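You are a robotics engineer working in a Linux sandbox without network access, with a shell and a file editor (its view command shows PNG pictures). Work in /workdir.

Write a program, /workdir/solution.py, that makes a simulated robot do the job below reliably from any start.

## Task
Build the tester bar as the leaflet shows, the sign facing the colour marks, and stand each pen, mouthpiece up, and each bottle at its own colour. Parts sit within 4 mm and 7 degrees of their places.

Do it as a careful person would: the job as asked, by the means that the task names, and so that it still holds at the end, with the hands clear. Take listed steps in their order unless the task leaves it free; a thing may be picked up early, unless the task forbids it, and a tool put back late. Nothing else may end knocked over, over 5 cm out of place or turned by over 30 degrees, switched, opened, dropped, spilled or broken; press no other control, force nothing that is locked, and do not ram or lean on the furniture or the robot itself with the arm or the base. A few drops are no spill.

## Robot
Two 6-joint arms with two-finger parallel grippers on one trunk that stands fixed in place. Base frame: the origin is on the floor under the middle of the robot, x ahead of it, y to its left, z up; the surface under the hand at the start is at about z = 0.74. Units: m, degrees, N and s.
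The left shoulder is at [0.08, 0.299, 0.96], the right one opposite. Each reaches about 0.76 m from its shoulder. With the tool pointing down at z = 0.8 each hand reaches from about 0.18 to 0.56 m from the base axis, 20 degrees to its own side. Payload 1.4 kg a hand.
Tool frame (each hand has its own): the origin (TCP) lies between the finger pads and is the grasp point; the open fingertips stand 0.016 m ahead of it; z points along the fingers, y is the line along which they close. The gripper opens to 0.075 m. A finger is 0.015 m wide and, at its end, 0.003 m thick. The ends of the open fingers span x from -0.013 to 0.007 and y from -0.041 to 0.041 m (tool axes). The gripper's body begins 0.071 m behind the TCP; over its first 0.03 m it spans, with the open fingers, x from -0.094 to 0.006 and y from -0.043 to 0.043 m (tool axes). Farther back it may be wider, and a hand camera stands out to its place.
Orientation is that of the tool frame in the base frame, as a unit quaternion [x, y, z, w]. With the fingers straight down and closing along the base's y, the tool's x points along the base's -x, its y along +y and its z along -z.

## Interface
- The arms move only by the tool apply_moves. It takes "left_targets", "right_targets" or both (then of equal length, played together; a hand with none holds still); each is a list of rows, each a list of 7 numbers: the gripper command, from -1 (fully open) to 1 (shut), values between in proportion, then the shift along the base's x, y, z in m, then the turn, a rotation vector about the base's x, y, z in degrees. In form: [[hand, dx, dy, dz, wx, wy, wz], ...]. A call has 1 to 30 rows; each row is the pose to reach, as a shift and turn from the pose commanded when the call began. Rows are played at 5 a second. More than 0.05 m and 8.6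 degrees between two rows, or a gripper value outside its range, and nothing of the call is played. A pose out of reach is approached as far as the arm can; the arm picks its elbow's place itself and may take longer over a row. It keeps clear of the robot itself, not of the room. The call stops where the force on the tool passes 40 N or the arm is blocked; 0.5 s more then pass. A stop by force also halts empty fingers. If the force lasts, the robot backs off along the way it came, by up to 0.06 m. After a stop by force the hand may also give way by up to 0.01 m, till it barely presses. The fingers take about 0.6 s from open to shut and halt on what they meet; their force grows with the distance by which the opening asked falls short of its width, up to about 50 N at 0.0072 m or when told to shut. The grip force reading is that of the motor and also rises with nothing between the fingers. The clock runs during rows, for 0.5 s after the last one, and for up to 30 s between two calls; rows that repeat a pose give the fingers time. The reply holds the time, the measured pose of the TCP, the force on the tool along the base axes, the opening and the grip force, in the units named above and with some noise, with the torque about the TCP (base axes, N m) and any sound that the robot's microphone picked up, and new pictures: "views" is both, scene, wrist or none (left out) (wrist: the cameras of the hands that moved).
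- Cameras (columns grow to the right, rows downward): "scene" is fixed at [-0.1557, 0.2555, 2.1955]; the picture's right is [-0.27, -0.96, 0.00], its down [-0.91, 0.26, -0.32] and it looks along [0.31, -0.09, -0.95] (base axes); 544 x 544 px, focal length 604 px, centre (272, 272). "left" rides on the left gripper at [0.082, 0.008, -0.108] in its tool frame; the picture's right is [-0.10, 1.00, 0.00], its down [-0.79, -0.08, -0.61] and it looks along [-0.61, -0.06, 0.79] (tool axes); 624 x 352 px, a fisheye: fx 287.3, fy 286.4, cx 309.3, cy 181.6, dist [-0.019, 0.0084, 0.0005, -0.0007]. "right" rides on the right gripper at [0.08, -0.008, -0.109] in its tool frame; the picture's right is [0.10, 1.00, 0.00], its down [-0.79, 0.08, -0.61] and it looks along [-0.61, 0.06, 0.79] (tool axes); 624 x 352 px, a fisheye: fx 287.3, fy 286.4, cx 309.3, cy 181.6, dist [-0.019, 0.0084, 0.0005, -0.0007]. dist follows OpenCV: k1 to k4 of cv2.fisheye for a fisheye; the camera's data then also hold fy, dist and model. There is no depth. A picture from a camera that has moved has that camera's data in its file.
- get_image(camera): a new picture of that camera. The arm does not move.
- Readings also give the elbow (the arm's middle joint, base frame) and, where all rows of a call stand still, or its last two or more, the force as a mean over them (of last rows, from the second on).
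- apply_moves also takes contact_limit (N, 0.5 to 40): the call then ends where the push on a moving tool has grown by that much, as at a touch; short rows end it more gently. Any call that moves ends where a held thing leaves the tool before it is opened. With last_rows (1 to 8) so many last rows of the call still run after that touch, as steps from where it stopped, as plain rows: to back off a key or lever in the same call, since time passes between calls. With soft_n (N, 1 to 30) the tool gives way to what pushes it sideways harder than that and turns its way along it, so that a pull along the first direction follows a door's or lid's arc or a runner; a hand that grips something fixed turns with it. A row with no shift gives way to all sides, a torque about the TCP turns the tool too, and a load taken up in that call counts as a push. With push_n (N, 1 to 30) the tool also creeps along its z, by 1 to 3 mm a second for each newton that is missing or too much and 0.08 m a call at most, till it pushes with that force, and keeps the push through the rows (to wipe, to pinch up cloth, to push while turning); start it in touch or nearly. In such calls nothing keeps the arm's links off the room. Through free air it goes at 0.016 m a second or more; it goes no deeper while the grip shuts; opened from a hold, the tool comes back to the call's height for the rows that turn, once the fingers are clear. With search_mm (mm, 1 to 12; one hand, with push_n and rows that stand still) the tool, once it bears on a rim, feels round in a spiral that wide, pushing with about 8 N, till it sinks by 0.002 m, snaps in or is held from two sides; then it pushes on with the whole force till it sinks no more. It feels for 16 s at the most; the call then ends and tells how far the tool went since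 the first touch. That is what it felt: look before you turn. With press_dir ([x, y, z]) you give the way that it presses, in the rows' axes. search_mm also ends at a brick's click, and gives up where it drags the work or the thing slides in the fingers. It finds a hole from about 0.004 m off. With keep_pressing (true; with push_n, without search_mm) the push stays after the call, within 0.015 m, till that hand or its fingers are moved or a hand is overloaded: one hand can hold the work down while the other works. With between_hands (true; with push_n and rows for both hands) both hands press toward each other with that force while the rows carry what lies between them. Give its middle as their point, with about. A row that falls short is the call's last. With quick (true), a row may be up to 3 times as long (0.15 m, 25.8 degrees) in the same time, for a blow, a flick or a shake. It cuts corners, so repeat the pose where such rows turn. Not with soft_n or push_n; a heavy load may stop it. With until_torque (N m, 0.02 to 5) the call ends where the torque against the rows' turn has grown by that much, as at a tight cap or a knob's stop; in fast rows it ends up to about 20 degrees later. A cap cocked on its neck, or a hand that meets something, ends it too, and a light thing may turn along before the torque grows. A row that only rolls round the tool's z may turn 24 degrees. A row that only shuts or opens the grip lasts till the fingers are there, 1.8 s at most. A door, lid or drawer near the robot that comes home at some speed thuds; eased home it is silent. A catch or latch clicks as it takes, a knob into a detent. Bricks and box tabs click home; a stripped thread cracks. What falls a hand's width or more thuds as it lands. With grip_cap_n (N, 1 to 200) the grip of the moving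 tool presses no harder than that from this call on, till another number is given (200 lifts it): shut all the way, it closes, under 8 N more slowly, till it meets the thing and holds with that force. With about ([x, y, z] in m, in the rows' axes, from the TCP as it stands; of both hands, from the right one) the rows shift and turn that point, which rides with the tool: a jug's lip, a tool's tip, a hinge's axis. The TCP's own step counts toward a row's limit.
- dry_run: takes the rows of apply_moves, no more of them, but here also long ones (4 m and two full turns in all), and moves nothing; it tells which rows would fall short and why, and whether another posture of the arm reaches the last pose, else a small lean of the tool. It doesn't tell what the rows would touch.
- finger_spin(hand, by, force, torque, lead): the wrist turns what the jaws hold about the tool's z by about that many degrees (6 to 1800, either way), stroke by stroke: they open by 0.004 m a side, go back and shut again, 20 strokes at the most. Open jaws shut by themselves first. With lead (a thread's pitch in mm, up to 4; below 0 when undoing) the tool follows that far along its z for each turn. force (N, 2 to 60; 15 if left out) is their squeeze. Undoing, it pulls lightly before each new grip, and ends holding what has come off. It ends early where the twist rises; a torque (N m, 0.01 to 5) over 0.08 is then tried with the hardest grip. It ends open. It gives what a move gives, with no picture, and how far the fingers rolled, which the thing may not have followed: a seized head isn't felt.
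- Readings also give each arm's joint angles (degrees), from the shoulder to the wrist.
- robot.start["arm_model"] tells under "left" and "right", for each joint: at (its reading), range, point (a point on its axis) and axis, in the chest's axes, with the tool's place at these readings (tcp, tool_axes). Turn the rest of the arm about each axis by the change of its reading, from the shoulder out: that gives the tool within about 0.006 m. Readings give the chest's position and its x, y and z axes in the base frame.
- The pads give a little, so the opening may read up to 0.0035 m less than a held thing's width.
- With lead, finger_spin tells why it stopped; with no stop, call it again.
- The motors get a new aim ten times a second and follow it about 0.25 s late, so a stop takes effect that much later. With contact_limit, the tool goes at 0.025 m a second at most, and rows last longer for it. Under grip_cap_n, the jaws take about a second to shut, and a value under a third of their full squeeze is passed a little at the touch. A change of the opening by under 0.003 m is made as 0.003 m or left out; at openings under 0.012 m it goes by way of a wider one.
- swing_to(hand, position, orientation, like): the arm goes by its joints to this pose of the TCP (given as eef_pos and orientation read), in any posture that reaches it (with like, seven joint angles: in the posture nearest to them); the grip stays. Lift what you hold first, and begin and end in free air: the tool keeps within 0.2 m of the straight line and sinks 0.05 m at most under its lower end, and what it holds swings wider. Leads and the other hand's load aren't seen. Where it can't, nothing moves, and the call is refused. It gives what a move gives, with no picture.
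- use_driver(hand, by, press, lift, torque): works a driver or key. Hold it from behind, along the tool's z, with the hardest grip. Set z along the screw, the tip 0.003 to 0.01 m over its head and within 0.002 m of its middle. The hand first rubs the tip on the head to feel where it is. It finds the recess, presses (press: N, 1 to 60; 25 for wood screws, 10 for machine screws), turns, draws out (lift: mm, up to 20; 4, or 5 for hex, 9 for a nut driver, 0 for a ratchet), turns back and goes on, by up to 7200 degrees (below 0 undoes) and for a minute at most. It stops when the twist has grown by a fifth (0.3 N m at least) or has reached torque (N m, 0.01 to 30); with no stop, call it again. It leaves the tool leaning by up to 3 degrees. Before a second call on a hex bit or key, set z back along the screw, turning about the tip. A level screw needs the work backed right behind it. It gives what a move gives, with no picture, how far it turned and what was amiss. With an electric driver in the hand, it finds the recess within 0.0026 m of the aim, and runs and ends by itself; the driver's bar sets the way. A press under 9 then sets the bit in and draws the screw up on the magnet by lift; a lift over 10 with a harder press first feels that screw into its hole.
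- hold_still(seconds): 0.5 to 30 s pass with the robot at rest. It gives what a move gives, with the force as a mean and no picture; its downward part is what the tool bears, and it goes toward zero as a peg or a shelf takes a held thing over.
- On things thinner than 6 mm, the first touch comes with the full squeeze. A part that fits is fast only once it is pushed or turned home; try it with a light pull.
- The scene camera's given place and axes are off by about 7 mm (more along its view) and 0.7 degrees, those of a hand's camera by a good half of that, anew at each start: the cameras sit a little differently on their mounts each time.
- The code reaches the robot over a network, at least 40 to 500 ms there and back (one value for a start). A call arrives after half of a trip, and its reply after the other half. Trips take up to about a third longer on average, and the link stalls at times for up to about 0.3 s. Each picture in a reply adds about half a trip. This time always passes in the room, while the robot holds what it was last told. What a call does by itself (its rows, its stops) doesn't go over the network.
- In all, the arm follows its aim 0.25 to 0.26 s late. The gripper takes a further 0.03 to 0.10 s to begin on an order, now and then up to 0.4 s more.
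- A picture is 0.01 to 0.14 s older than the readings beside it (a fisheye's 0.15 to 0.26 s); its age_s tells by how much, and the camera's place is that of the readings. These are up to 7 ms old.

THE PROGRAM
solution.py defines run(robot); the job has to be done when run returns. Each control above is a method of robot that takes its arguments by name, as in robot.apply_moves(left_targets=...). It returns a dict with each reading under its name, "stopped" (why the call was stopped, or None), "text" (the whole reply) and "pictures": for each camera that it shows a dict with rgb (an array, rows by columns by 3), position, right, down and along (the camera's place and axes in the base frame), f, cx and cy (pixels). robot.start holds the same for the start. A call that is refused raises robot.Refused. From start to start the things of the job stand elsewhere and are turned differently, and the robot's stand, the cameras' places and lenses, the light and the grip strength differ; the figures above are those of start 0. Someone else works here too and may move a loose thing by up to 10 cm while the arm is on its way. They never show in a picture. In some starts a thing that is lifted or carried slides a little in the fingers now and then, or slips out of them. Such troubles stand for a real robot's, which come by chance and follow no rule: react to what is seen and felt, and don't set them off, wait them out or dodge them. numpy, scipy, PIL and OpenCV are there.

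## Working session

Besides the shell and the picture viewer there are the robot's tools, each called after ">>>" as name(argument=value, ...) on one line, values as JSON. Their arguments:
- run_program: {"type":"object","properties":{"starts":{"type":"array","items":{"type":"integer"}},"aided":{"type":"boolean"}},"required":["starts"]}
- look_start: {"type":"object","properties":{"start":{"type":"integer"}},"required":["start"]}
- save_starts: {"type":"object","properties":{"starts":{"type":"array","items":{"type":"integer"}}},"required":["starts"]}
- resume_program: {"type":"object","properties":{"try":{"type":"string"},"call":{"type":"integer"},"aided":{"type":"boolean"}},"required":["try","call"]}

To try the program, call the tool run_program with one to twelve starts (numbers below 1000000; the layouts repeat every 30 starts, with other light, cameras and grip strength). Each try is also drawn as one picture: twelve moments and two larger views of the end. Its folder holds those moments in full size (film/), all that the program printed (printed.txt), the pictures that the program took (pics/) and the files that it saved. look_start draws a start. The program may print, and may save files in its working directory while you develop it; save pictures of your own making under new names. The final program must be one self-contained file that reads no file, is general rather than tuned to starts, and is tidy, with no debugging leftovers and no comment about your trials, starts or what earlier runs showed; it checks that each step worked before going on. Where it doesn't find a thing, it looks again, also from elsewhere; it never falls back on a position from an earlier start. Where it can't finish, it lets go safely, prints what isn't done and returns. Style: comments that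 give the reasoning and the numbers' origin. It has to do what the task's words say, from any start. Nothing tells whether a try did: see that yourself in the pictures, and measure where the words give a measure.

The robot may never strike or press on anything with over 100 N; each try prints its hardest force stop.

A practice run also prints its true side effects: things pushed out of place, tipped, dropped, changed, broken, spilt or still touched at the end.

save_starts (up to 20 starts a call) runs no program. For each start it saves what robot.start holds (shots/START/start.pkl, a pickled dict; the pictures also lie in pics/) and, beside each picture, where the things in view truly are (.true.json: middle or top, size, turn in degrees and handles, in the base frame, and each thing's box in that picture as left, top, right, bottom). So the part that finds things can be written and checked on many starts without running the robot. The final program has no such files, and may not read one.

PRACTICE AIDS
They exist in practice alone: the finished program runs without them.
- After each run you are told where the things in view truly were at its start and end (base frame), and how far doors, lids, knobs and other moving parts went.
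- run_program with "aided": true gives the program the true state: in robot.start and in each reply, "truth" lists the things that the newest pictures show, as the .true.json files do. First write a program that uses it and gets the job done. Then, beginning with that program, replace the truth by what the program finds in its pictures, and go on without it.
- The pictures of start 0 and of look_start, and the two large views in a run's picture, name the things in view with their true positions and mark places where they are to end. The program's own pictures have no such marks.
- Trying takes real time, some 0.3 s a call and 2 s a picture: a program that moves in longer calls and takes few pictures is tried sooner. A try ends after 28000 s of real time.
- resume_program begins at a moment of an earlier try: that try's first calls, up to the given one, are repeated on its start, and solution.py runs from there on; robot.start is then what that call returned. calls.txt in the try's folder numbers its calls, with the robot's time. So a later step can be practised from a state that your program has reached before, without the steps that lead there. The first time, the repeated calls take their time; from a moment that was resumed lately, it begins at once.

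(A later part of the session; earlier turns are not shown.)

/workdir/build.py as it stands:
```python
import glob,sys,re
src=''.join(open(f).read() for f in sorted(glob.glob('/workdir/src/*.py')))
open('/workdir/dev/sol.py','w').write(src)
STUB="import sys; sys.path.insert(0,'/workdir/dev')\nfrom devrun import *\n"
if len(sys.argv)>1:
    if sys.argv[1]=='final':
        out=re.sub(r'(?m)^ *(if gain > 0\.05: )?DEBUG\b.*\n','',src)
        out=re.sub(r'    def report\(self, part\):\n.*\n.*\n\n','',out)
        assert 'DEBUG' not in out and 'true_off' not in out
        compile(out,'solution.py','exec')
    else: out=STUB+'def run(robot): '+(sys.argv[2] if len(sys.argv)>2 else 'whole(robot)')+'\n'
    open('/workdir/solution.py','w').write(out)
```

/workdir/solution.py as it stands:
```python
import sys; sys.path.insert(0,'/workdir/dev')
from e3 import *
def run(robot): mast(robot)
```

```bash
cd /workdir && sed -n 1,290p src/60_job.py
```

```text
# ---------------------------------------------------------------- the job

GRIPPED = spread((1, 0.4, 1), (0.4, 0.7, 0.4))  # in the tool's frame: the pads fix all but their own plane
SLIDING = spread((5, 0.3, 5), (0.5, 7, 0.5))
ASTRAY = spread((4, 4, 6), (4, 4, 2))  # of a part that has missed its seat
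CLEAR_GAIN = 0.13  # a wrong pose can win some edges by chance, but hardly so large a share
WHOLE_TABLE = (0.47, 0.13), (0.32, 0.65)  # the middle and the reach of a search, wider than the hands reach
OVERVIEWS = [("right", 10), ("right", 45), ("left", 25), ("left", -20)]  # headings that together cover the table


class Seating:
    """Lowers a held part to a place in a thing's frame, through the gates on the way.

    The joints stick and jump by about a millimetre, and the chamfers catch 1.4 mm. So at each gate the
    part is aimed by picture and touched down, and lifted and aimed again if it does not enter."""

    def __init__(self, job, arm, root, place):
        self.job, self.arm, self.root, self.place = job, arm, root, place
        self.part, self.kind, self.watcher = arm.held, kind_of(arm.held), None

    @property
    def ends(self):
        """The points that have to enter, in the tool's frame."""
        return apply(self.part.local, self.kind.ends)

    def sway(self, height):
        """How far the parts that guide this one at a height have moved sideways from their own seats."""
        bench, seat = self.job.bench, self.job.seat
        if self.part in (bench.shelf, bench.sign):
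            guides = [(panel, (0, 0, PANEL_BODY * MM)) for panel in bench.panels]
        elif self.part in bench.pens and height > 0.03:
            guides = [(bench.shelf, (self.place[0, 3], 0, 0))]
        else:
            return np.zeros(3)
        shifts = [apply(guide.world, point) - apply(bench.base.world @ seat(guide), point) for guide, point in guides]
        return np.clip(np.mean(shifts, 0), -2 * MM, 2 * MM) * (1, 1, 0)

    def goal(self, height=0.0):
        return shift(*self.sway(height) + (0, 0, height)) @ self.root.world @ self.place

    def tool(self, height):
        return self.goal(height) @ inverse(self.part.local)

    def misses(self, height=0.0):
        return apply(self.part.world, self.kind.ends) - apply(self.goal(height), self.kind.ends)

    def through(self, gate):
        return self.misses(gate)[:, 2].max() < -2.8 * MM  # deeper than a chamfer

    def observe(self, watched=True):
        """Place the thing that is to take the part, and then the part in the fingers, anew."""
        job, arm, root = self.job, self.arm, self.root
        pictures = [job.picture(eye) for eye in (watched and self.watcher, arm) if eye]
        DEBUG(job.note(self, pictures), end='')
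        if root is not job.bench.table and not any([job.find(picture, root) for picture in pictures]):
            job.bench.lose(root)
            raise Trouble(f"the {root.name} is not where it was")
        DEBUG('' if root is job.bench.table else f" base {job.shares[None]:.2f}", end='')
        job.bench.loosen(self.part, 0.2 * GRIPPED, arm.tool)
        pictures = [picture for picture in pictures[:-1] if job.in_view(picture, self.part)] + pictures[-1:]
        before, fits = job.bench.snapshot(), []
        for slack in (SLIDING, 2.5 * SLIDING):
            job.bench.recall(before)
            shares = np.nan_to_num([job.locate(picture, self.part, None if job.edge_on(picture, self.part) else slack,
                                               arm.tool, CLEAR_GAIN) for picture in pictures])
            fits.append((shares, job.bench.snapshot()))
            DEBUG('', np.round(shares, 2), end='')
            if shares[0] >= SHOWN:
                break
        shares, best = max(fits, key=lambda fit: fit[0].sum())  # a true slide suits both pictures
        job.bench.recall(best)
        DEBUG('', job.report(self.part))
        if max(shares) < SHOWN:
            raise Trouble(f"the {label(self.part)} cannot be made out in the fingers")

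    def enter(self, gate):
        """Bring the part through one gate."""
        arm = self.arm
        for attempt in range(12):
            # From the third try on the aim spirals outward, in case the pictures mislead by a little.
            aside = 0.3 * MM * max(attempt - 1, 0) * np.array([np.cos(2.4 * attempt), np.sin(2.4 * attempt), 0])
            for look in range(3):
                arm.settle(shift(*aside) @ self.tool(gate + 3.5 * MM), self.ends, MM)
                self.observe(look == 0)
                if np.linalg.norm((self.misses(gate) - aside)[:, :2], axis=1).max() < 1.2 * MM:
                    break
            if np.linalg.norm(self.misses(gate), axis=1).max() > 0.014:
                raise Trouble(f"the {label(self.part)} or the {self.root.name} has moved")
            arm.creep(self.ends, apply(self.goal(gate - 4 * MM), self.kind.ends) + aside)
            DEBUG("  creep", round(gate / MM), (self.misses(gate) / MM).round(1).tolist())
            if not self.through(gate) and np.linalg.norm(self.misses(gate)[:, :2], axis=1).max() < 4 * MM:
                # 2 N work a part off a chamfer, and are too little to push the base away.
                arm.press(shift(z=-3 * MM - self.misses(gate)[:, 2].max()) @ arm.tool, self.ends.mean(0), 2, 1)
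                DEBUG("  press", round(gate / MM), (self.misses(gate) / MM).round(1).tolist())
            if self.through(gate):
                return
            arm.relax()
            arm.line(shift(z=4 * MM) @ arm.tool)
        raise Trouble(f"the {label(self.part)} does not go in")

    def lower(self, gates):
        """Bring the part home, and make sure of it, as only then it stays standing when the fingers open."""
        for gate in gates:
            if not self.through(gate):
                self.enter(gate)
        if not len(gates):
            self.arm.settle(self.tool(3 * MM), self.ends)
        for force in (1, 2.5, 4):
            if self.misses()[:, 2].max() > 1.2 * MM:
                self.arm.press(self.tool(-0.5 * MM), self.ends.mean(0), force)
                DEBUG("  push", (self.misses() / MM).round(1).tolist())
        self.arm.relax()
        if len(gates):
            self.observe()
            if self.misses()[:, 2].max() > 3.5 * MM:
                raise Trouble(f"the {label(self.part)} does not go home")


class Job(Planner):
    """The steps of the job, each checked by a picture."""

    def __init__(self, robot):
        super().__init__(robot)
        bench = self.bench
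        self.parts = [*bench.panels, bench.shelf, bench.sign, *bench.pens, *reversed(bench.bottles)]  # in the leaflet's order
        self.done, self.inspected = set(), False
        self.arranged = None  # where the base lay when all parts were found to be in reach
        self.source = None  # what the part that was taken last stood on, and where
        self.tints = {}

    # ------------------------------------------------------------ finding everything

    def survey(self):
        """Find the things from above, and confirm them with the hands' cameras."""
        bench = self.bench
        for arm in self.arms:
            self.calibrate(arm, Picture(self.robot.start["pictures"][arm.side], arm.camera))
            self.park(arm, 88)
        scene = self.picture()
        doubtful = bench.sweep(scene, *WHOLE_TABLE)
        bench.measure_table(scene)
        for side, yaw in OVERVIEWS:
            if doubtful:
                picture, seen = self.overview(side, yaw, doubtful)
                doubtful = [root for root in doubtful if root not in seen]
                if side == "right":  # the two cameras' casts differ
                    self.note_tints(picture, [part for part in bench.pens + bench.bottles if self.root_of(part) in seen])
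                DEBUG("unseen", [label(root) for root in doubtful])
        self.confirm(doubtful)

    def read_colours(self):
        """Name the pens and the bottles; the right camera looks closer at those that it has hardly seen."""
        for group in (self.bench.pens, self.bench.bottles):
            for part in group:
                for aside in (0, 35, -35):
                    if self.tints.get(part, [0])[0] < 40:
                        self.note_tints(self.look_at(self.root_of(part), self.arms[1], aside=aside), [part])
                if not self.tints[part][0]:
                    raise Trouble(f"a {part.name}'s colour cannot be seen")
        for group in (self.bench.pens, self.bench.bottles):
            for part, name in zip(group, name_colours(np.array([self.tints[part][1] for part in group]))):
                part.paint(name)
            DEBUG([(part.colour, round(self.tints[part][0])) for part in group])

    def overview(self, side, yaw, roots):
        """Look over the table along a heading. Returns the picture and those of the things that it confirms."""
        arm = self.arms[list(SIDES).index(side)]
        self.travel(arm, arm.solve(hand(apply(flat(*shoulder(side)[:2], yaw), (0.23, 0, 1.04)), yaw, 8)))
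        picture = self.picture(arm)
        return picture, [root for root in roots if self.in_view(picture, root) and self.find(picture, root)
                         and self.shares[None] >= SURE]

    def confirm(self, roots):
        """Look at some things from near by. Those that are not there count as lost."""
        for root in roots:
            arm = min(self.arms, key=lambda arm: np.linalg.norm(root.world[:3, 3] - shoulder(arm.side)) + bool(arm.held))
            with contextlib.suppress(Trouble):
                self.look_at(root, arm)

    def hunt(self):
        """Search for the lost things: from above, then with the hands' cameras."""
        bench = self.bench
        for side, yaw in [("scene", 0), *OVERVIEWS, *[(side, yaw - 18) for side, yaw in OVERVIEWS]]:
            if not any(root.lost for root in bench.roots):
                break
            if side == "scene":
                for arm in self.arms:
                    self.park(arm, 88)
                picture, area = self.picture(), WHOLE_TABLE
                for root in bench.standing():  # the closer looks have since corrected the things, but not this camera
                    self.locate(picture, root)
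            else:
                picture, _ = self.overview(side, yaw, bench.standing()[1:])
                area = apply(flat(*shoulder(side)[:2], yaw), (0.36, 0, 0))[:2], (0.24, 0.24)
            self.confirm(bench.sweep(picture, *area))
        if any(root.lost for root in bench.roots):
            raise Trouble("not found: " + ", ".join(label(root) for root in bench.roots if root.lost))

    def note_tints(self, picture, parts):
        """Keep each part's tint from the picture that shows the most of it."""
        for part in parts:
            new = tint(picture, self.bench.bodies(), part, 0)
            self.tints[part] = max(self.tints.get(part, new), new, key=first)

    def root_of(self, part):
        return part if part.parent is self.bench.table else part.parent

    def approach(self, arm, thing, poses):
        """Take the hand through poses in a thing's frame. It looks from each, as someone may move the thing."""
        root, planned = self.root_of(thing), thing.world
        self.travel(arm, arm.solve(planned @ poses[0]))
        for k, T in enumerate(poses):
            if k:
                arm.settle(thing.world @ T, tolerance=3 * MM)
            found = self.find(self.picture(arm), root)
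            DEBUG("approach", found, round(self.shares[None], 2), apart(planned, thing.world))
            if not found or np.any(np.greater(apart(planned, thing.world), (0.02, 10))):
                arm.line(shift(z=0.03) @ arm.tool @ inverse(T) @ poses[0])
                self.look_at(root, arm, self.picture(arm))
                raise Trouble(f"the {label(root)} has moved")

    # ------------------------------------------------------------ the base

    def arrange(self, parts):
        """Slide the base to where the hands can reach all its holes."""
        base = self.bench.base
        way, blocking = self.plan_slide(parts)
        DEBUG("slide", len(way), way[-1][:2, 3].round(3), round(yaw_of(way[-1])), len(blocking))
        for bottle in blocking:
            self.set_aside(bottle, way)
        if len(way) > 1:
            self.stroke(way)
        if np.all(np.less(apart(base.world, way[-1]), (0.03, 12))) and self.rehearse(parts, base.world) < np.inf:
            self.arranged = base.world

    def stroke(self, way):
        """Drag the base along its way, as far as one grip takes it."""
        base = self.bench.base
        arm, (opening, width), grip, poses = self.plan_stroke(way)
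        arm.set_grip(opening)
        self.approach(arm, base, [shift(z=0.045) @ grip, shift(z=0.012) @ grip])
        held = None
        try:
            arm.settle(base.world @ grip, tolerance=MM)
            DEBUG("base depth", arm.tool[2, 3] - (base.world @ grip)[2, 3])
            if arm.tool[2, 3] - (base.world @ grip)[2, 3] > 3.5 * MM:
                raise Trouble("the fingers missed the base's holes")
            arm.set_grip(width - 8 * MM)  # gives the full squeeze, yet fingers that have missed reach no other hole
            DEBUG("base width", arm.width, width)
            if abs(arm.width - width) > 4 * MM:
                raise Trouble("the fingers missed the base's holes")
            held = inverse(base.world) @ arm.tool
            arm.follow(arm.solve(poses[1:] @ held), 0.35)
        finally:
            arm.relax()
            if held is not None:
                lies = arm.tool @ inverse(held)
                self.bench.stand(base, flat(*lies[:2, 3], yaw_of(lies), base.world[2, 3]), 5, 3)
            arm.set_grip(opening)
            arm.line(shift(z=0.06) @ arm.tool)
        self.look_at(base, arm, self.picture(arm))

    def free_spots(self, thing, way, near):
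        """Spots on the table for a thing, off the base's way: those with the most room first, and then the nearest."""
        spots = np.array(list(itertools.product(np.arange(0.28, 0.5, 0.02), np.arange(-0.45, 0.55, 0.02))))
        others = np.vstack([self.outline(root) for root in self.bench.standing() if root is not thing])
        room = np.minimum.reduce([cdist(spots, others).min(1), self.base_gaps(way, spots).min(0), self.bench.over_table(spots)])
        merit = np.minimum(room, 0.09) - 0.1 * np.linalg.norm(spots - near, axis=1)
        return [spots[k] for k in np.argsort(-merit)[:90:3] if room[k] > 0.04]

    def cost_from(self, part, place, seat):
        """What bringing a part to its seat would cost if it had been put at a place on the table."""
        kept = part.parent, part.local, part.fallen, [arm.held for arm in self.arms]
        part.parent, part.local = self.bench.table, inverse(self.bench.table.world) @ place
        part.fallen = is_fallen(part, place)
        for arm in self.arms:
            arm.held = None
        cost = self.choose(part, seat).cost
        part.parent, part.local, part.fallen, (self.arms[0].held, self.arms[1].held) = kept
        return cost

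    def set_aside(self, part, way):
        """Put a bottle or a fallen part on a free spot, off the base's way, from which it can be brought to its seat."""
        table, seat, options = self.bench.table, way[-1] @ self.seat(part), []
        side = "left" if part.name in ("side panel", "shelf") or seat[1, 3] > 0.2 else "right"
        others = np.vstack([self.outline(root) for root in self.bench.standing() if root is not part])
        rests, turns = (RESTS[part.name], (-90, 90, 45, 135, -45, -135)) if part.fallen else ([np.eye(4)], [-90])
        for spot, rest, yaw in itertools.product(self.free_spots(part, way, (0.36, 0.2 * SIDES[side])), rests, turns):
```

```bash
cd /workdir && sed -n 290,560p src/60_job.py
```

```text
        for spot, rest, yaw in itertools.product(self.free_spots(part, way, (0.36, 0.2 * SIDES[side])), rests, turns):
            place = flat(*spot, heading(side, spot) + yaw, table.world[2, 3]) @ shift(*-apply(rest, part.centre)[:2]) @ rest
            plan = self.choose(part, place) if cdist(apply(place, part.skin)[:, :2], others).min() > 0.015 else NO_PLAN
            if plan.arm:
                options.append((plan.cost + min(self.cost_from(part, place, seat), 50), plan, place))
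                if options[-1][0] < 4 + len(options) / 2:  # the longer the search, the less is asked
                    break
        if not options:
            raise Trouble(f"the {label(part)} cannot be taken to a free spot")
        _, plan, place = min(options, key=first)
        self.shunned[part, plan.arm, plan.grasp] += 0.7
        if not plan.arm.held:
            self.fetch(part, plan)
        self.put(plan.arm, table, inverse(table.world) @ place, [])
        self.look_at(part, plan.arm, self.picture(plan.arm))

    # ------------------------------------------------------------ taking a part

    def fetch(self, part, plan):
        bench, arm, kind = self.bench, plan.arm, kind_of(part)
        standoff, near, entry, held, lifted = kind.pick_poses[plan.grasp, plan.pick]
        _, tip = kind.picks[plan.pick]
        arm.grip = kind.opening
        self.approach(arm, part, [standoff, near])
        stood = part.world
        arm.settle(stood @ entry, tolerance=2 * MM)
        if tip:  # the far finger draws the sign's top along
            arm.grip = 0.016
            with contextlib.suppress(Trouble):  # the robot stops if the sign, cocked between the fingers, comes free
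                arm.line(stood @ held, 0.2)
            arm.settle(stood @ held, tolerance=4 * MM)
        arm.grip = 0
        arm.send([arm.aim], rest=3)
        DEBUG("width", arm.width)
        if abs(arm.width + 0.8 * MM - kind.width) > 2.2 * MM:
            arm.set_grip(kind.opening)
            arm.line(stood @ standoff)
            if part.parent is not bench.table:
                self.check(part)
            raise Trouble(f"the fingers missed the {label(part)}")
        # The pads centre the part and turn it into their plane; within that plane it stays as it stood.
        off = inverse(arm.tool) @ stood @ held
        local = shift(off[0, 3], 0, off[2, 3]) @ turn("y", rotation_vector(off)[1] / DEG) @ inverse(kind.grasps[plan.grasp])
        arm.held, arm.plan, self.source = part, plan, (part.parent, part.local)
        bench.hang(part, arm.joints, arm.tool @ local, np.zeros(6))
        bench.loosen(part, SLIDING if tip else GRIPPED, arm.tool)
        arm.line(shift(*(stood @ (lifted - held))[:3, 3]) @ arm.tool, 0.3)
        self.lift_clear(arm)

    def lift_clear(self, arm):
        """Raise a held part straight out of the tester bar, if it is in it or close over it."""
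        base, part, kind = self.bench.base, arm.held, kind_of(arm.held)
        # It is taken both as last seen and as first gripped, so that no misread picture leaves it caught in a hole.
        feet = apply(inverse(base.world), [T[:3, 3] for T in (part.world, arm.tool @ inverse(kind.grasps[arm.plan.grasp]))])
        if np.all(np.abs(feet[:, :2]) < (0.135, 0.065), axis=1).any():
            rise = self.seat(part)[2, 3] + kind.gates[0] + 0.025 - feet[:, 2].min()
            if rise > 3 * MM:
                arm.line(shift(z=rise) @ arm.tool, 0.3)

    # ------------------------------------------------------------ putting it in its place

    def report(self, part):
        off = inverse(self.bench.base.world @ self.seat(part)) @ part.world
        return (off[:3, 3] / MM).round(1), (off[:2, 2] / DEG).round(1), round(yaw_of(off), 1), self.true_off(part)

    def post_watcher(self, arm, target, toward, busy):
        """Bring the other hand's camera to where it sees a point. Returns that arm, or None if it cannot."""
        watcher = self.other(arm)
        for q in itertools.islice(self.viewpoints(watcher, target, 0.22, toward, busy), 0, 0 if watcher.held else 6):
            spare, way = self.route(watcher, q)
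            if spare > -0.2 * ROOMY:
                with contextlib.suppress(Trouble):
                    watcher.follow(way)
                    return watcher
        if min(self.gap(arm, q, watcher.joints.angles) for q in busy) < ROOMY:
            self.park(watcher)
        return None

    def put(self, arm, root, place, gates):
        """Bring the held part to a place in a thing's frame and let it go there. Returns the arm that watched."""
        part, kind = arm.held, kind_of(arm.held)
        plan = self.choose(part, root.world @ place)
        if not plan.arm:
            raise Trouble(f"the {label(part)}'s place is out of reach")
        spin = turn("z", kind.puts[plan.put])
        seating = Seating(self, arm, root, place @ spin)
        planned = seating.goal()
        self.travel(arm, arm.solve(seating.tool(max(gates, default=0) + HOVER_UP) @ shift(z=-HOVER_BACK)))
        if len(gates):
            seating.watcher = self.post_watcher(arm, seating.goal(gates[0] + 0.01)[:3, 3], yaw_of(root.world) + kind.sides,
                                                arm.solve(kind.put_poses(planned, plan.grasp)[0]))
        seating.observe()
        if np.any(np.greater(apart(planned, seating.goal()), (0.02, 8))):
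            raise Trouble(f"the {root.name} has moved")
        seating.lower(gates)
        # Once let go, a part settles most of the way into its place.
        height, arm.held = abs(seating.misses()[:, 2].mean()), None
        part.fallen = root is self.bench.table and is_fallen(part, root.world @ place)
        self.bench.hang(part, root, blend(root.world @ place, part.world @ inverse(spin), 0.3), spread((1, 1, max(height / MM, 1)), 1.5))
        arm.set_grip(kind.opening)
        arm.line(arm.tool @ shift(z=-0.05))
        return seating.watcher

    def mount(self, part):
        """Bring a part to its seat, and see that it sits there."""
        base = self.bench.base
        plan = self.choose(part, base.world @ self.seat(part))
        DEBUG("plan", label(part), plan.cost, plan.arm and plan.arm.side, plan[2:])
        if not plan.arm and part.fallen:
            return self.set_aside(part, base.world[None])
        if not plan.arm:
            self.arranged = None
            raise Trouble(f"the {label(part)} is out of reach")
        self.shunned[part, plan.arm, plan.grasp] += 0.7  # another try then takes another grasp
        if not plan.arm.held:
            self.fetch(part, plan)
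        watcher = self.put(plan.arm, base, self.seat(part), kind_of(part).gates)
        self.check(part, [eye for eye in (watcher, plan.arm) if eye])

    def sits(self, part):
        """Whether a part is in its seat, to within some three quarters of the 4 mm and 7 degrees allowed."""
        off = inverse(self.bench.base.world @ self.seat(part)) @ part.world
        return np.abs(apply(off, part.centre) - part.centre).max() < 3.2 * MM and tilt_of(off) < 6

    def views(self, part, eyes):
        """Pictures of a part: from where some hands are, and then from each of its good sides."""
        yield from map(self.picture, eyes)
        target = apply(part.world, part.centre + (0, 0, 0.4 * np.ptp(part.corners[:, 2])))
        for side in kind_of(part).sides:
            toward = yaw_of(part.parent.world) + side
            arm = min(self.arms, key=lambda arm: abs(wrap(heading(arm.side, target) - toward)) / 200
                      + np.linalg.norm(target - shoulder(arm.side)) + bool(arm.held))
            if self.face(arm, target, 0.22, toward):
                yield self.picture(arm)

    def check(self, part, eyes=()):
        """Make sure that a part is on its stand or, if it is on the base, that it sits in its seat and so is done."""
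        bench, seen = self.bench, 0
        self.done.discard(part)
        for picture in self.views(part, eyes):
            if self.find(picture, part.parent) and not self.edge_on(picture, part):
                share = self.locate(picture, part, ASTRAY, None, CLEAR_GAIN)
                DEBUG("placed", round(share, 2), self.report(part))
                # The edges of yellow on wood are faint, so the colours may make up for some of them.
                shown = share >= SHOWN or share >= SHOWN - 0.15 and part.colour == "yellow" and self.borne_out(picture, part)
                seen += shown
                if shown and part.parent is bench.base and self.sits(part):
                    return self.done.add(part)
                if seen == 2:
                    break
        if not seen:
            bench.lose(part)
        if not seen or part.parent is bench.base:
            raise Trouble(f"the {label(part)} does not sit in its place")

    # ------------------------------------------------------------ the whole

    def inspect(self):
        """Look the finished bar over, as later steps may have disturbed earlier ones."""
        base, shown = self.bench.base, collections.Counter()
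        for arm, aside in zip(self.arms, (-25, 25)):
            self.look_at(base, arm, aside=wrap(yaw_of(base.world) + 90 + aside - heading(arm.side, base.world[:3, 3])))
            for part in self.parts:
                shown[part] = np.fmax(shown[part], self.shares[part])
            DEBUG("inspect", [round(self.shares[part], 2) for part in self.parts])
        for part in self.parts:
            if shown[part] < SHOWN or not self.sits(part):
                self.check(part)
        self.inspected = True

    def step(self, parts):
        """Do the next thing that is needed for the first of these parts."""
        bench, base = self.bench, self.bench.base
        if any(root.lost for root in bench.roots):
            self.hunt()
        elif not bench.pens[0].colour:
            self.read_colours()
        elif not parts:
            self.inspect()
        elif self.arranged is None:
            for arm in self.arms:
                if arm.held:
                    self.park(arm)
            self.arrange(parts)
        elif np.any(np.greater(apart(self.arranged, base.world), (0.02, 8))) and self.rehearse(parts, base.world) == np.inf:
            self.arranged = base.world  # should sliding it back fail, the parts in reach can still be done
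            self.arrange(parts)
        else:
            self.mount(parts[0])

    def recover(self):
        """After a trouble, see what the hands still hold, and take that clear of the base."""
        self.call("hold_still", seconds=0.5)
        for arm in self.arms:
            if arm.bereft:
                self.trace(arm)
            elif arm.held:
                self.lift_clear(arm)

    def trace(self, arm):
        """Look for a part that has slipped out of the fingers close over its stand or its seat; else it is lost."""
        bench, part, arm.held = self.bench, arm.held, None
        print(f"the {label(part)} has slipped out of the fingers")
        over = [(root, root.world @ place) for root, place in (self.source, (bench.base, self.seat(part)))
                if root is not bench.table and np.linalg.norm((root.world @ place - part.world)[:2, 3]) < 0.03]
        if over:
            bench.hang(part, *over[-1], ASTRAY)
            part.fallen = False
        else:
            bench.lose(part)
        arm.line(arm.tool @ shift(z=-0.03))
        arm.set_grip(FULL_OPENING / 2)
        if over:
            self.check(part)

    def work(self):
        """Take steps until all is done and inspected, or until one part has used up its tries."""
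        tries = collections.Counter()
        while not self.inspected:
            parts = [part for part in self.parts if part not in self.done]
            tries[len(parts)] += 3 if any(root.lost for root in self.bench.roots) else 1  # a hunt is many looks in itself
            if tries[len(parts)] > 14:
                return
            try:
                self.step(parts)
            except Trouble as trouble:
                print(trouble)
                with contextlib.suppress(Trouble):
                    self.recover()

    def set_down(self, arm):
        """Lower what a hand holds to a free spot of the table, and let it go there."""
        part = arm.held
        for spot in self.free_spots(part, self.bench.base.world[None], apply(flat(*shoulder(arm.side)[:2], 0), (0.3, 0, 0))[:2]):
            T = flat(*spot, heading(arm.side, spot) - yaw_of(arm.tool) + 180) @ pose(arm.tool[:3, :3])
            T[2, 3] = TABLE_Z + 2 * MM - apply(T, arm.load)[:, 2].min()
            if strain(arm.solve(T)) < np.inf and self.clearance(arm, arm.solve(shift(z=0.02) @ T), 0, self.obstacles(), arm.load) > 0.01:
                self.travel(arm, arm.solve(shift(z=0.06) @ T))
                with contextlib.suppress(Trouble):  # the part may meet the table early
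                    arm.settle(T)
                arm.held = None
                self.bench.lose(part)
                arm.set_grip(FULL_OPENING)
                return arm.line(shift(z=0.1) @ arm.tool)

    def finish(self):
        """Leave the hands empty and clear, and tell what is not done."""
        for arm in self.arms:
            with contextlib.suppress(Trouble):
                if arm.held:
                    self.set_down(arm)
            with contextlib.suppress(Trouble):
                self.park(arm)
        undone = [label(part) for part in self.parts if part not in self.done]
        print("not done: " + ", ".join(undone) if undone else "all parts are in their places" if self.inspected
              else "all parts were put in their places, but the last look at them failed")


def run(robot):
    job = Job(robot)
    try:
        with contextlib.suppress(Trouble):  # what the first look misses is hunted for later
            job.survey()
        job.work()
    finally:
        job.finish()
```

```bash
cd /workdir && cat mk.sh && python3 build.py dev && cat solution.py && cat dev/devrun.py && cat ev.sh && time ./mk.sh m 0 4
```

```text
#!/bin/bash
# mk.sh MODE FROM TO : mock runs on both CPUs
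export OMP_NUM_THREADS=1; cd /workdir
m=$1; shift; if [ $# = 2 ] && [ $2 -gt $1 ]; then L=$(seq $1 $2); else L="$@"; fi
echo $L | tr ' ' '\n' | xargs -P2 -n1 python3 dev/mock.py $m > /tmp/mk.txt 2>&1; sort -n /tmp/mk.txt | cut -c1-330
import sys; sys.path.insert(0,'/workdir/dev')
from devrun import *
def run(robot): whole(robot)
"""dev wrapper: logging, checkpoints, overlays"""
import sys,os,json,pickle,time,traceback
sys.path.insert(0,'/workdir/dev')
import sol
from sol import *
from draw import overlay
np.set_printoptions(precision=4,suppress=True,linewidth=200,legacy='1.25')
class Proxy:
    def __init__(s,r): s.r=r; s.n=0; s.start=r.start; s.Refused=r.Refused; s.truth=r.start.get('truth'); s.t=0
    def __getattr__(s,name):
        f=getattr(s.r,name)
        def g(**k):
            s.n+=1; out=f(**k)
            if out.get('truth'): s.truth=out['truth']
            s.t=out.get('time_s',s.t); s.last=out
            if out.get('stopped'): print('   STOP',s.n)
            for k in out:
                if 'out of reach' in k: print('   SHORT',s.n,out[k])
            return out
        return g
class Dev(Job):
    def __getstate__(s): return {k:v for k,v in s.__dict__.items() if k not in('robot','pend')}
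    def flush(s):
        p=getattr(s,'pend',None)
        if p: cv2.imwrite('o%03d.jpg'%p[0],overlay(s.bench,p[1],1.5),[1,88]); s.pend=None
    def picture(s,arm=None):
        s.flush(); p=super().picture(arm); p.n=s.robot.n; p.side=arm and arm.side; s.pend=(s.robot.n,p); print(' [pic %d %s t=%.0f]'%(s.robot.n,arm.side if arm else 'scene',s.robot.t)); return p
    def call(s,name,**k): s.flush(); return super().call(name,**k)
    def save(s,tag):
        s.flush(); s.ncall=s.robot.n; pickle.dump(s,open('ck_%d.pkl'%s.robot.n,'wb')); print('== CK',s.robot.n,tag,'cpu %.0f'%time.process_time(),flush=True)
    def step(s,parts):
        s.save('next '+(label(parts[0]) if parts else 'inspect'))
        super().step(parts)
    stop_lost=True
    def note(s,seating,pictures):
        N=s.bench.nodes
        pickle.dump(dict(nodes=[(n.parent and N.index(n.parent),n.local,n.lost,n.colour) for n in N],joints=[(a.joints.readings,a.joints.errors,a.width) for a in s.arms],
            cov=s.bench.covariance.astype('f8'),arm=s.arms.index(seating.arm),part=N.index(seating.part),root=N.index(seating.root),pics=[(p.side,p.n) for p in pictures],truth=s.robot.truth),open('ob_%03d.pkl'%s.robot.n,'wb'))
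        return 'obs'
    def true_off(s,part):
        T=s.robot.truth or []; b=[t for t in T if t['name']=='tester bar base']
        key={'side panel':'side panel','shelf':'pen shelf','sign':'sign','pen':'tester pen','bottle':'tester bottle'}[part.name]
        c=[t for t in T if t['name'].endswith(key)]
        if not b or not c: return ''
        W=flat(*b[0]['centre'][:2],b[0]['yaw'],.7605); mid=apply(part.world,part.centre)
        t=min(c,key=lambda t:np.linalg.norm(t['centre']-mid))
        return 'T',((apply(inverse(W),t['centre'])-apply(s.seat(part),part.centre))/MM).round().astype(int).tolist(),t.get('tilt')
    def true(s,name):
        return [t for t in s.robot.truth or [] if name in t['name']]
def begin(robot,ck=None):
    sys.stdout=open('out.txt','w',buffering=1); R=Proxy(robot)
    if ck: J=pickle.load(open(ck,'rb')); J.robot=R; R.n=J.ncall
    else: J=Dev(R)
    return J
def refresh(J):
    """give a pickled job the current shapes"""
    B=J.bench; N=Bench()
    for a,b in zip(B.nodes,N.nodes):
        if a.solids:
            a.solids=b.solids; a.samples=b.samples; a.corners=b.corners; a.hull=b.hull; a.centre=b.centre; a.radius=b.radius; a.__dict__.pop('skin',None)
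            if a.colour: a.paint(a.colour)
    for arm in J.arms:
        for n,sol_ in [(arm.palm,palm_shape())]+[(f,finger_shape(k)) for k,f in arm.fingers.items()]:
            n.solids=sol_; n.samples=np.vstack([s.samples for s in sol_])

def whole(robot,ck=None):
    J=begin(robot,ck); t=time.time()
    try:
        if ck: refresh(J)
        else:
            with contextlib.suppress(Trouble): J.survey()
        J.work(); print('DONE',len(J.done),J.inspected); J.save('worked'); J.finish()
    except BaseException: traceback.print_exc(file=sys.stdout)
    J.save('end'); print('wall %.0f'%(time.time()-t))
#!/bin/bash
# troubles of a batch
for d in runs/$1_start*; do echo "== $d $(grep -c . $d/out.txt) $(grep -E '^DONE|^wall' $d/out.txt | tr '\n' ' ') $(grep '== CK' $d/out.txt | tail -1)"; awk '/^ \[pic|^== CK/{n=$2; if($1=="==")n=$3} /^(the |a |no |not |there |something|Traceback|   STOP|   SHORT)/{print "   " n ": " substr($0,1,150)}' $d/out.txt; done
0 ok 65s st1 c2 moved shelf rest [-0.01 -0.07]  
1 ok 64s st1 c3 moved base [-0.05 -0.07]  
2 ok 73s st1 c5 moved panel block [ 0.07 -0.05]  
3 ok 71s st1 c2 moved sign block None  
4 ok 72s st1 c3 moved base [0.04 0.04]  
real	3m31.141s
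user	5m45.712s
sys	0m1.959s
```

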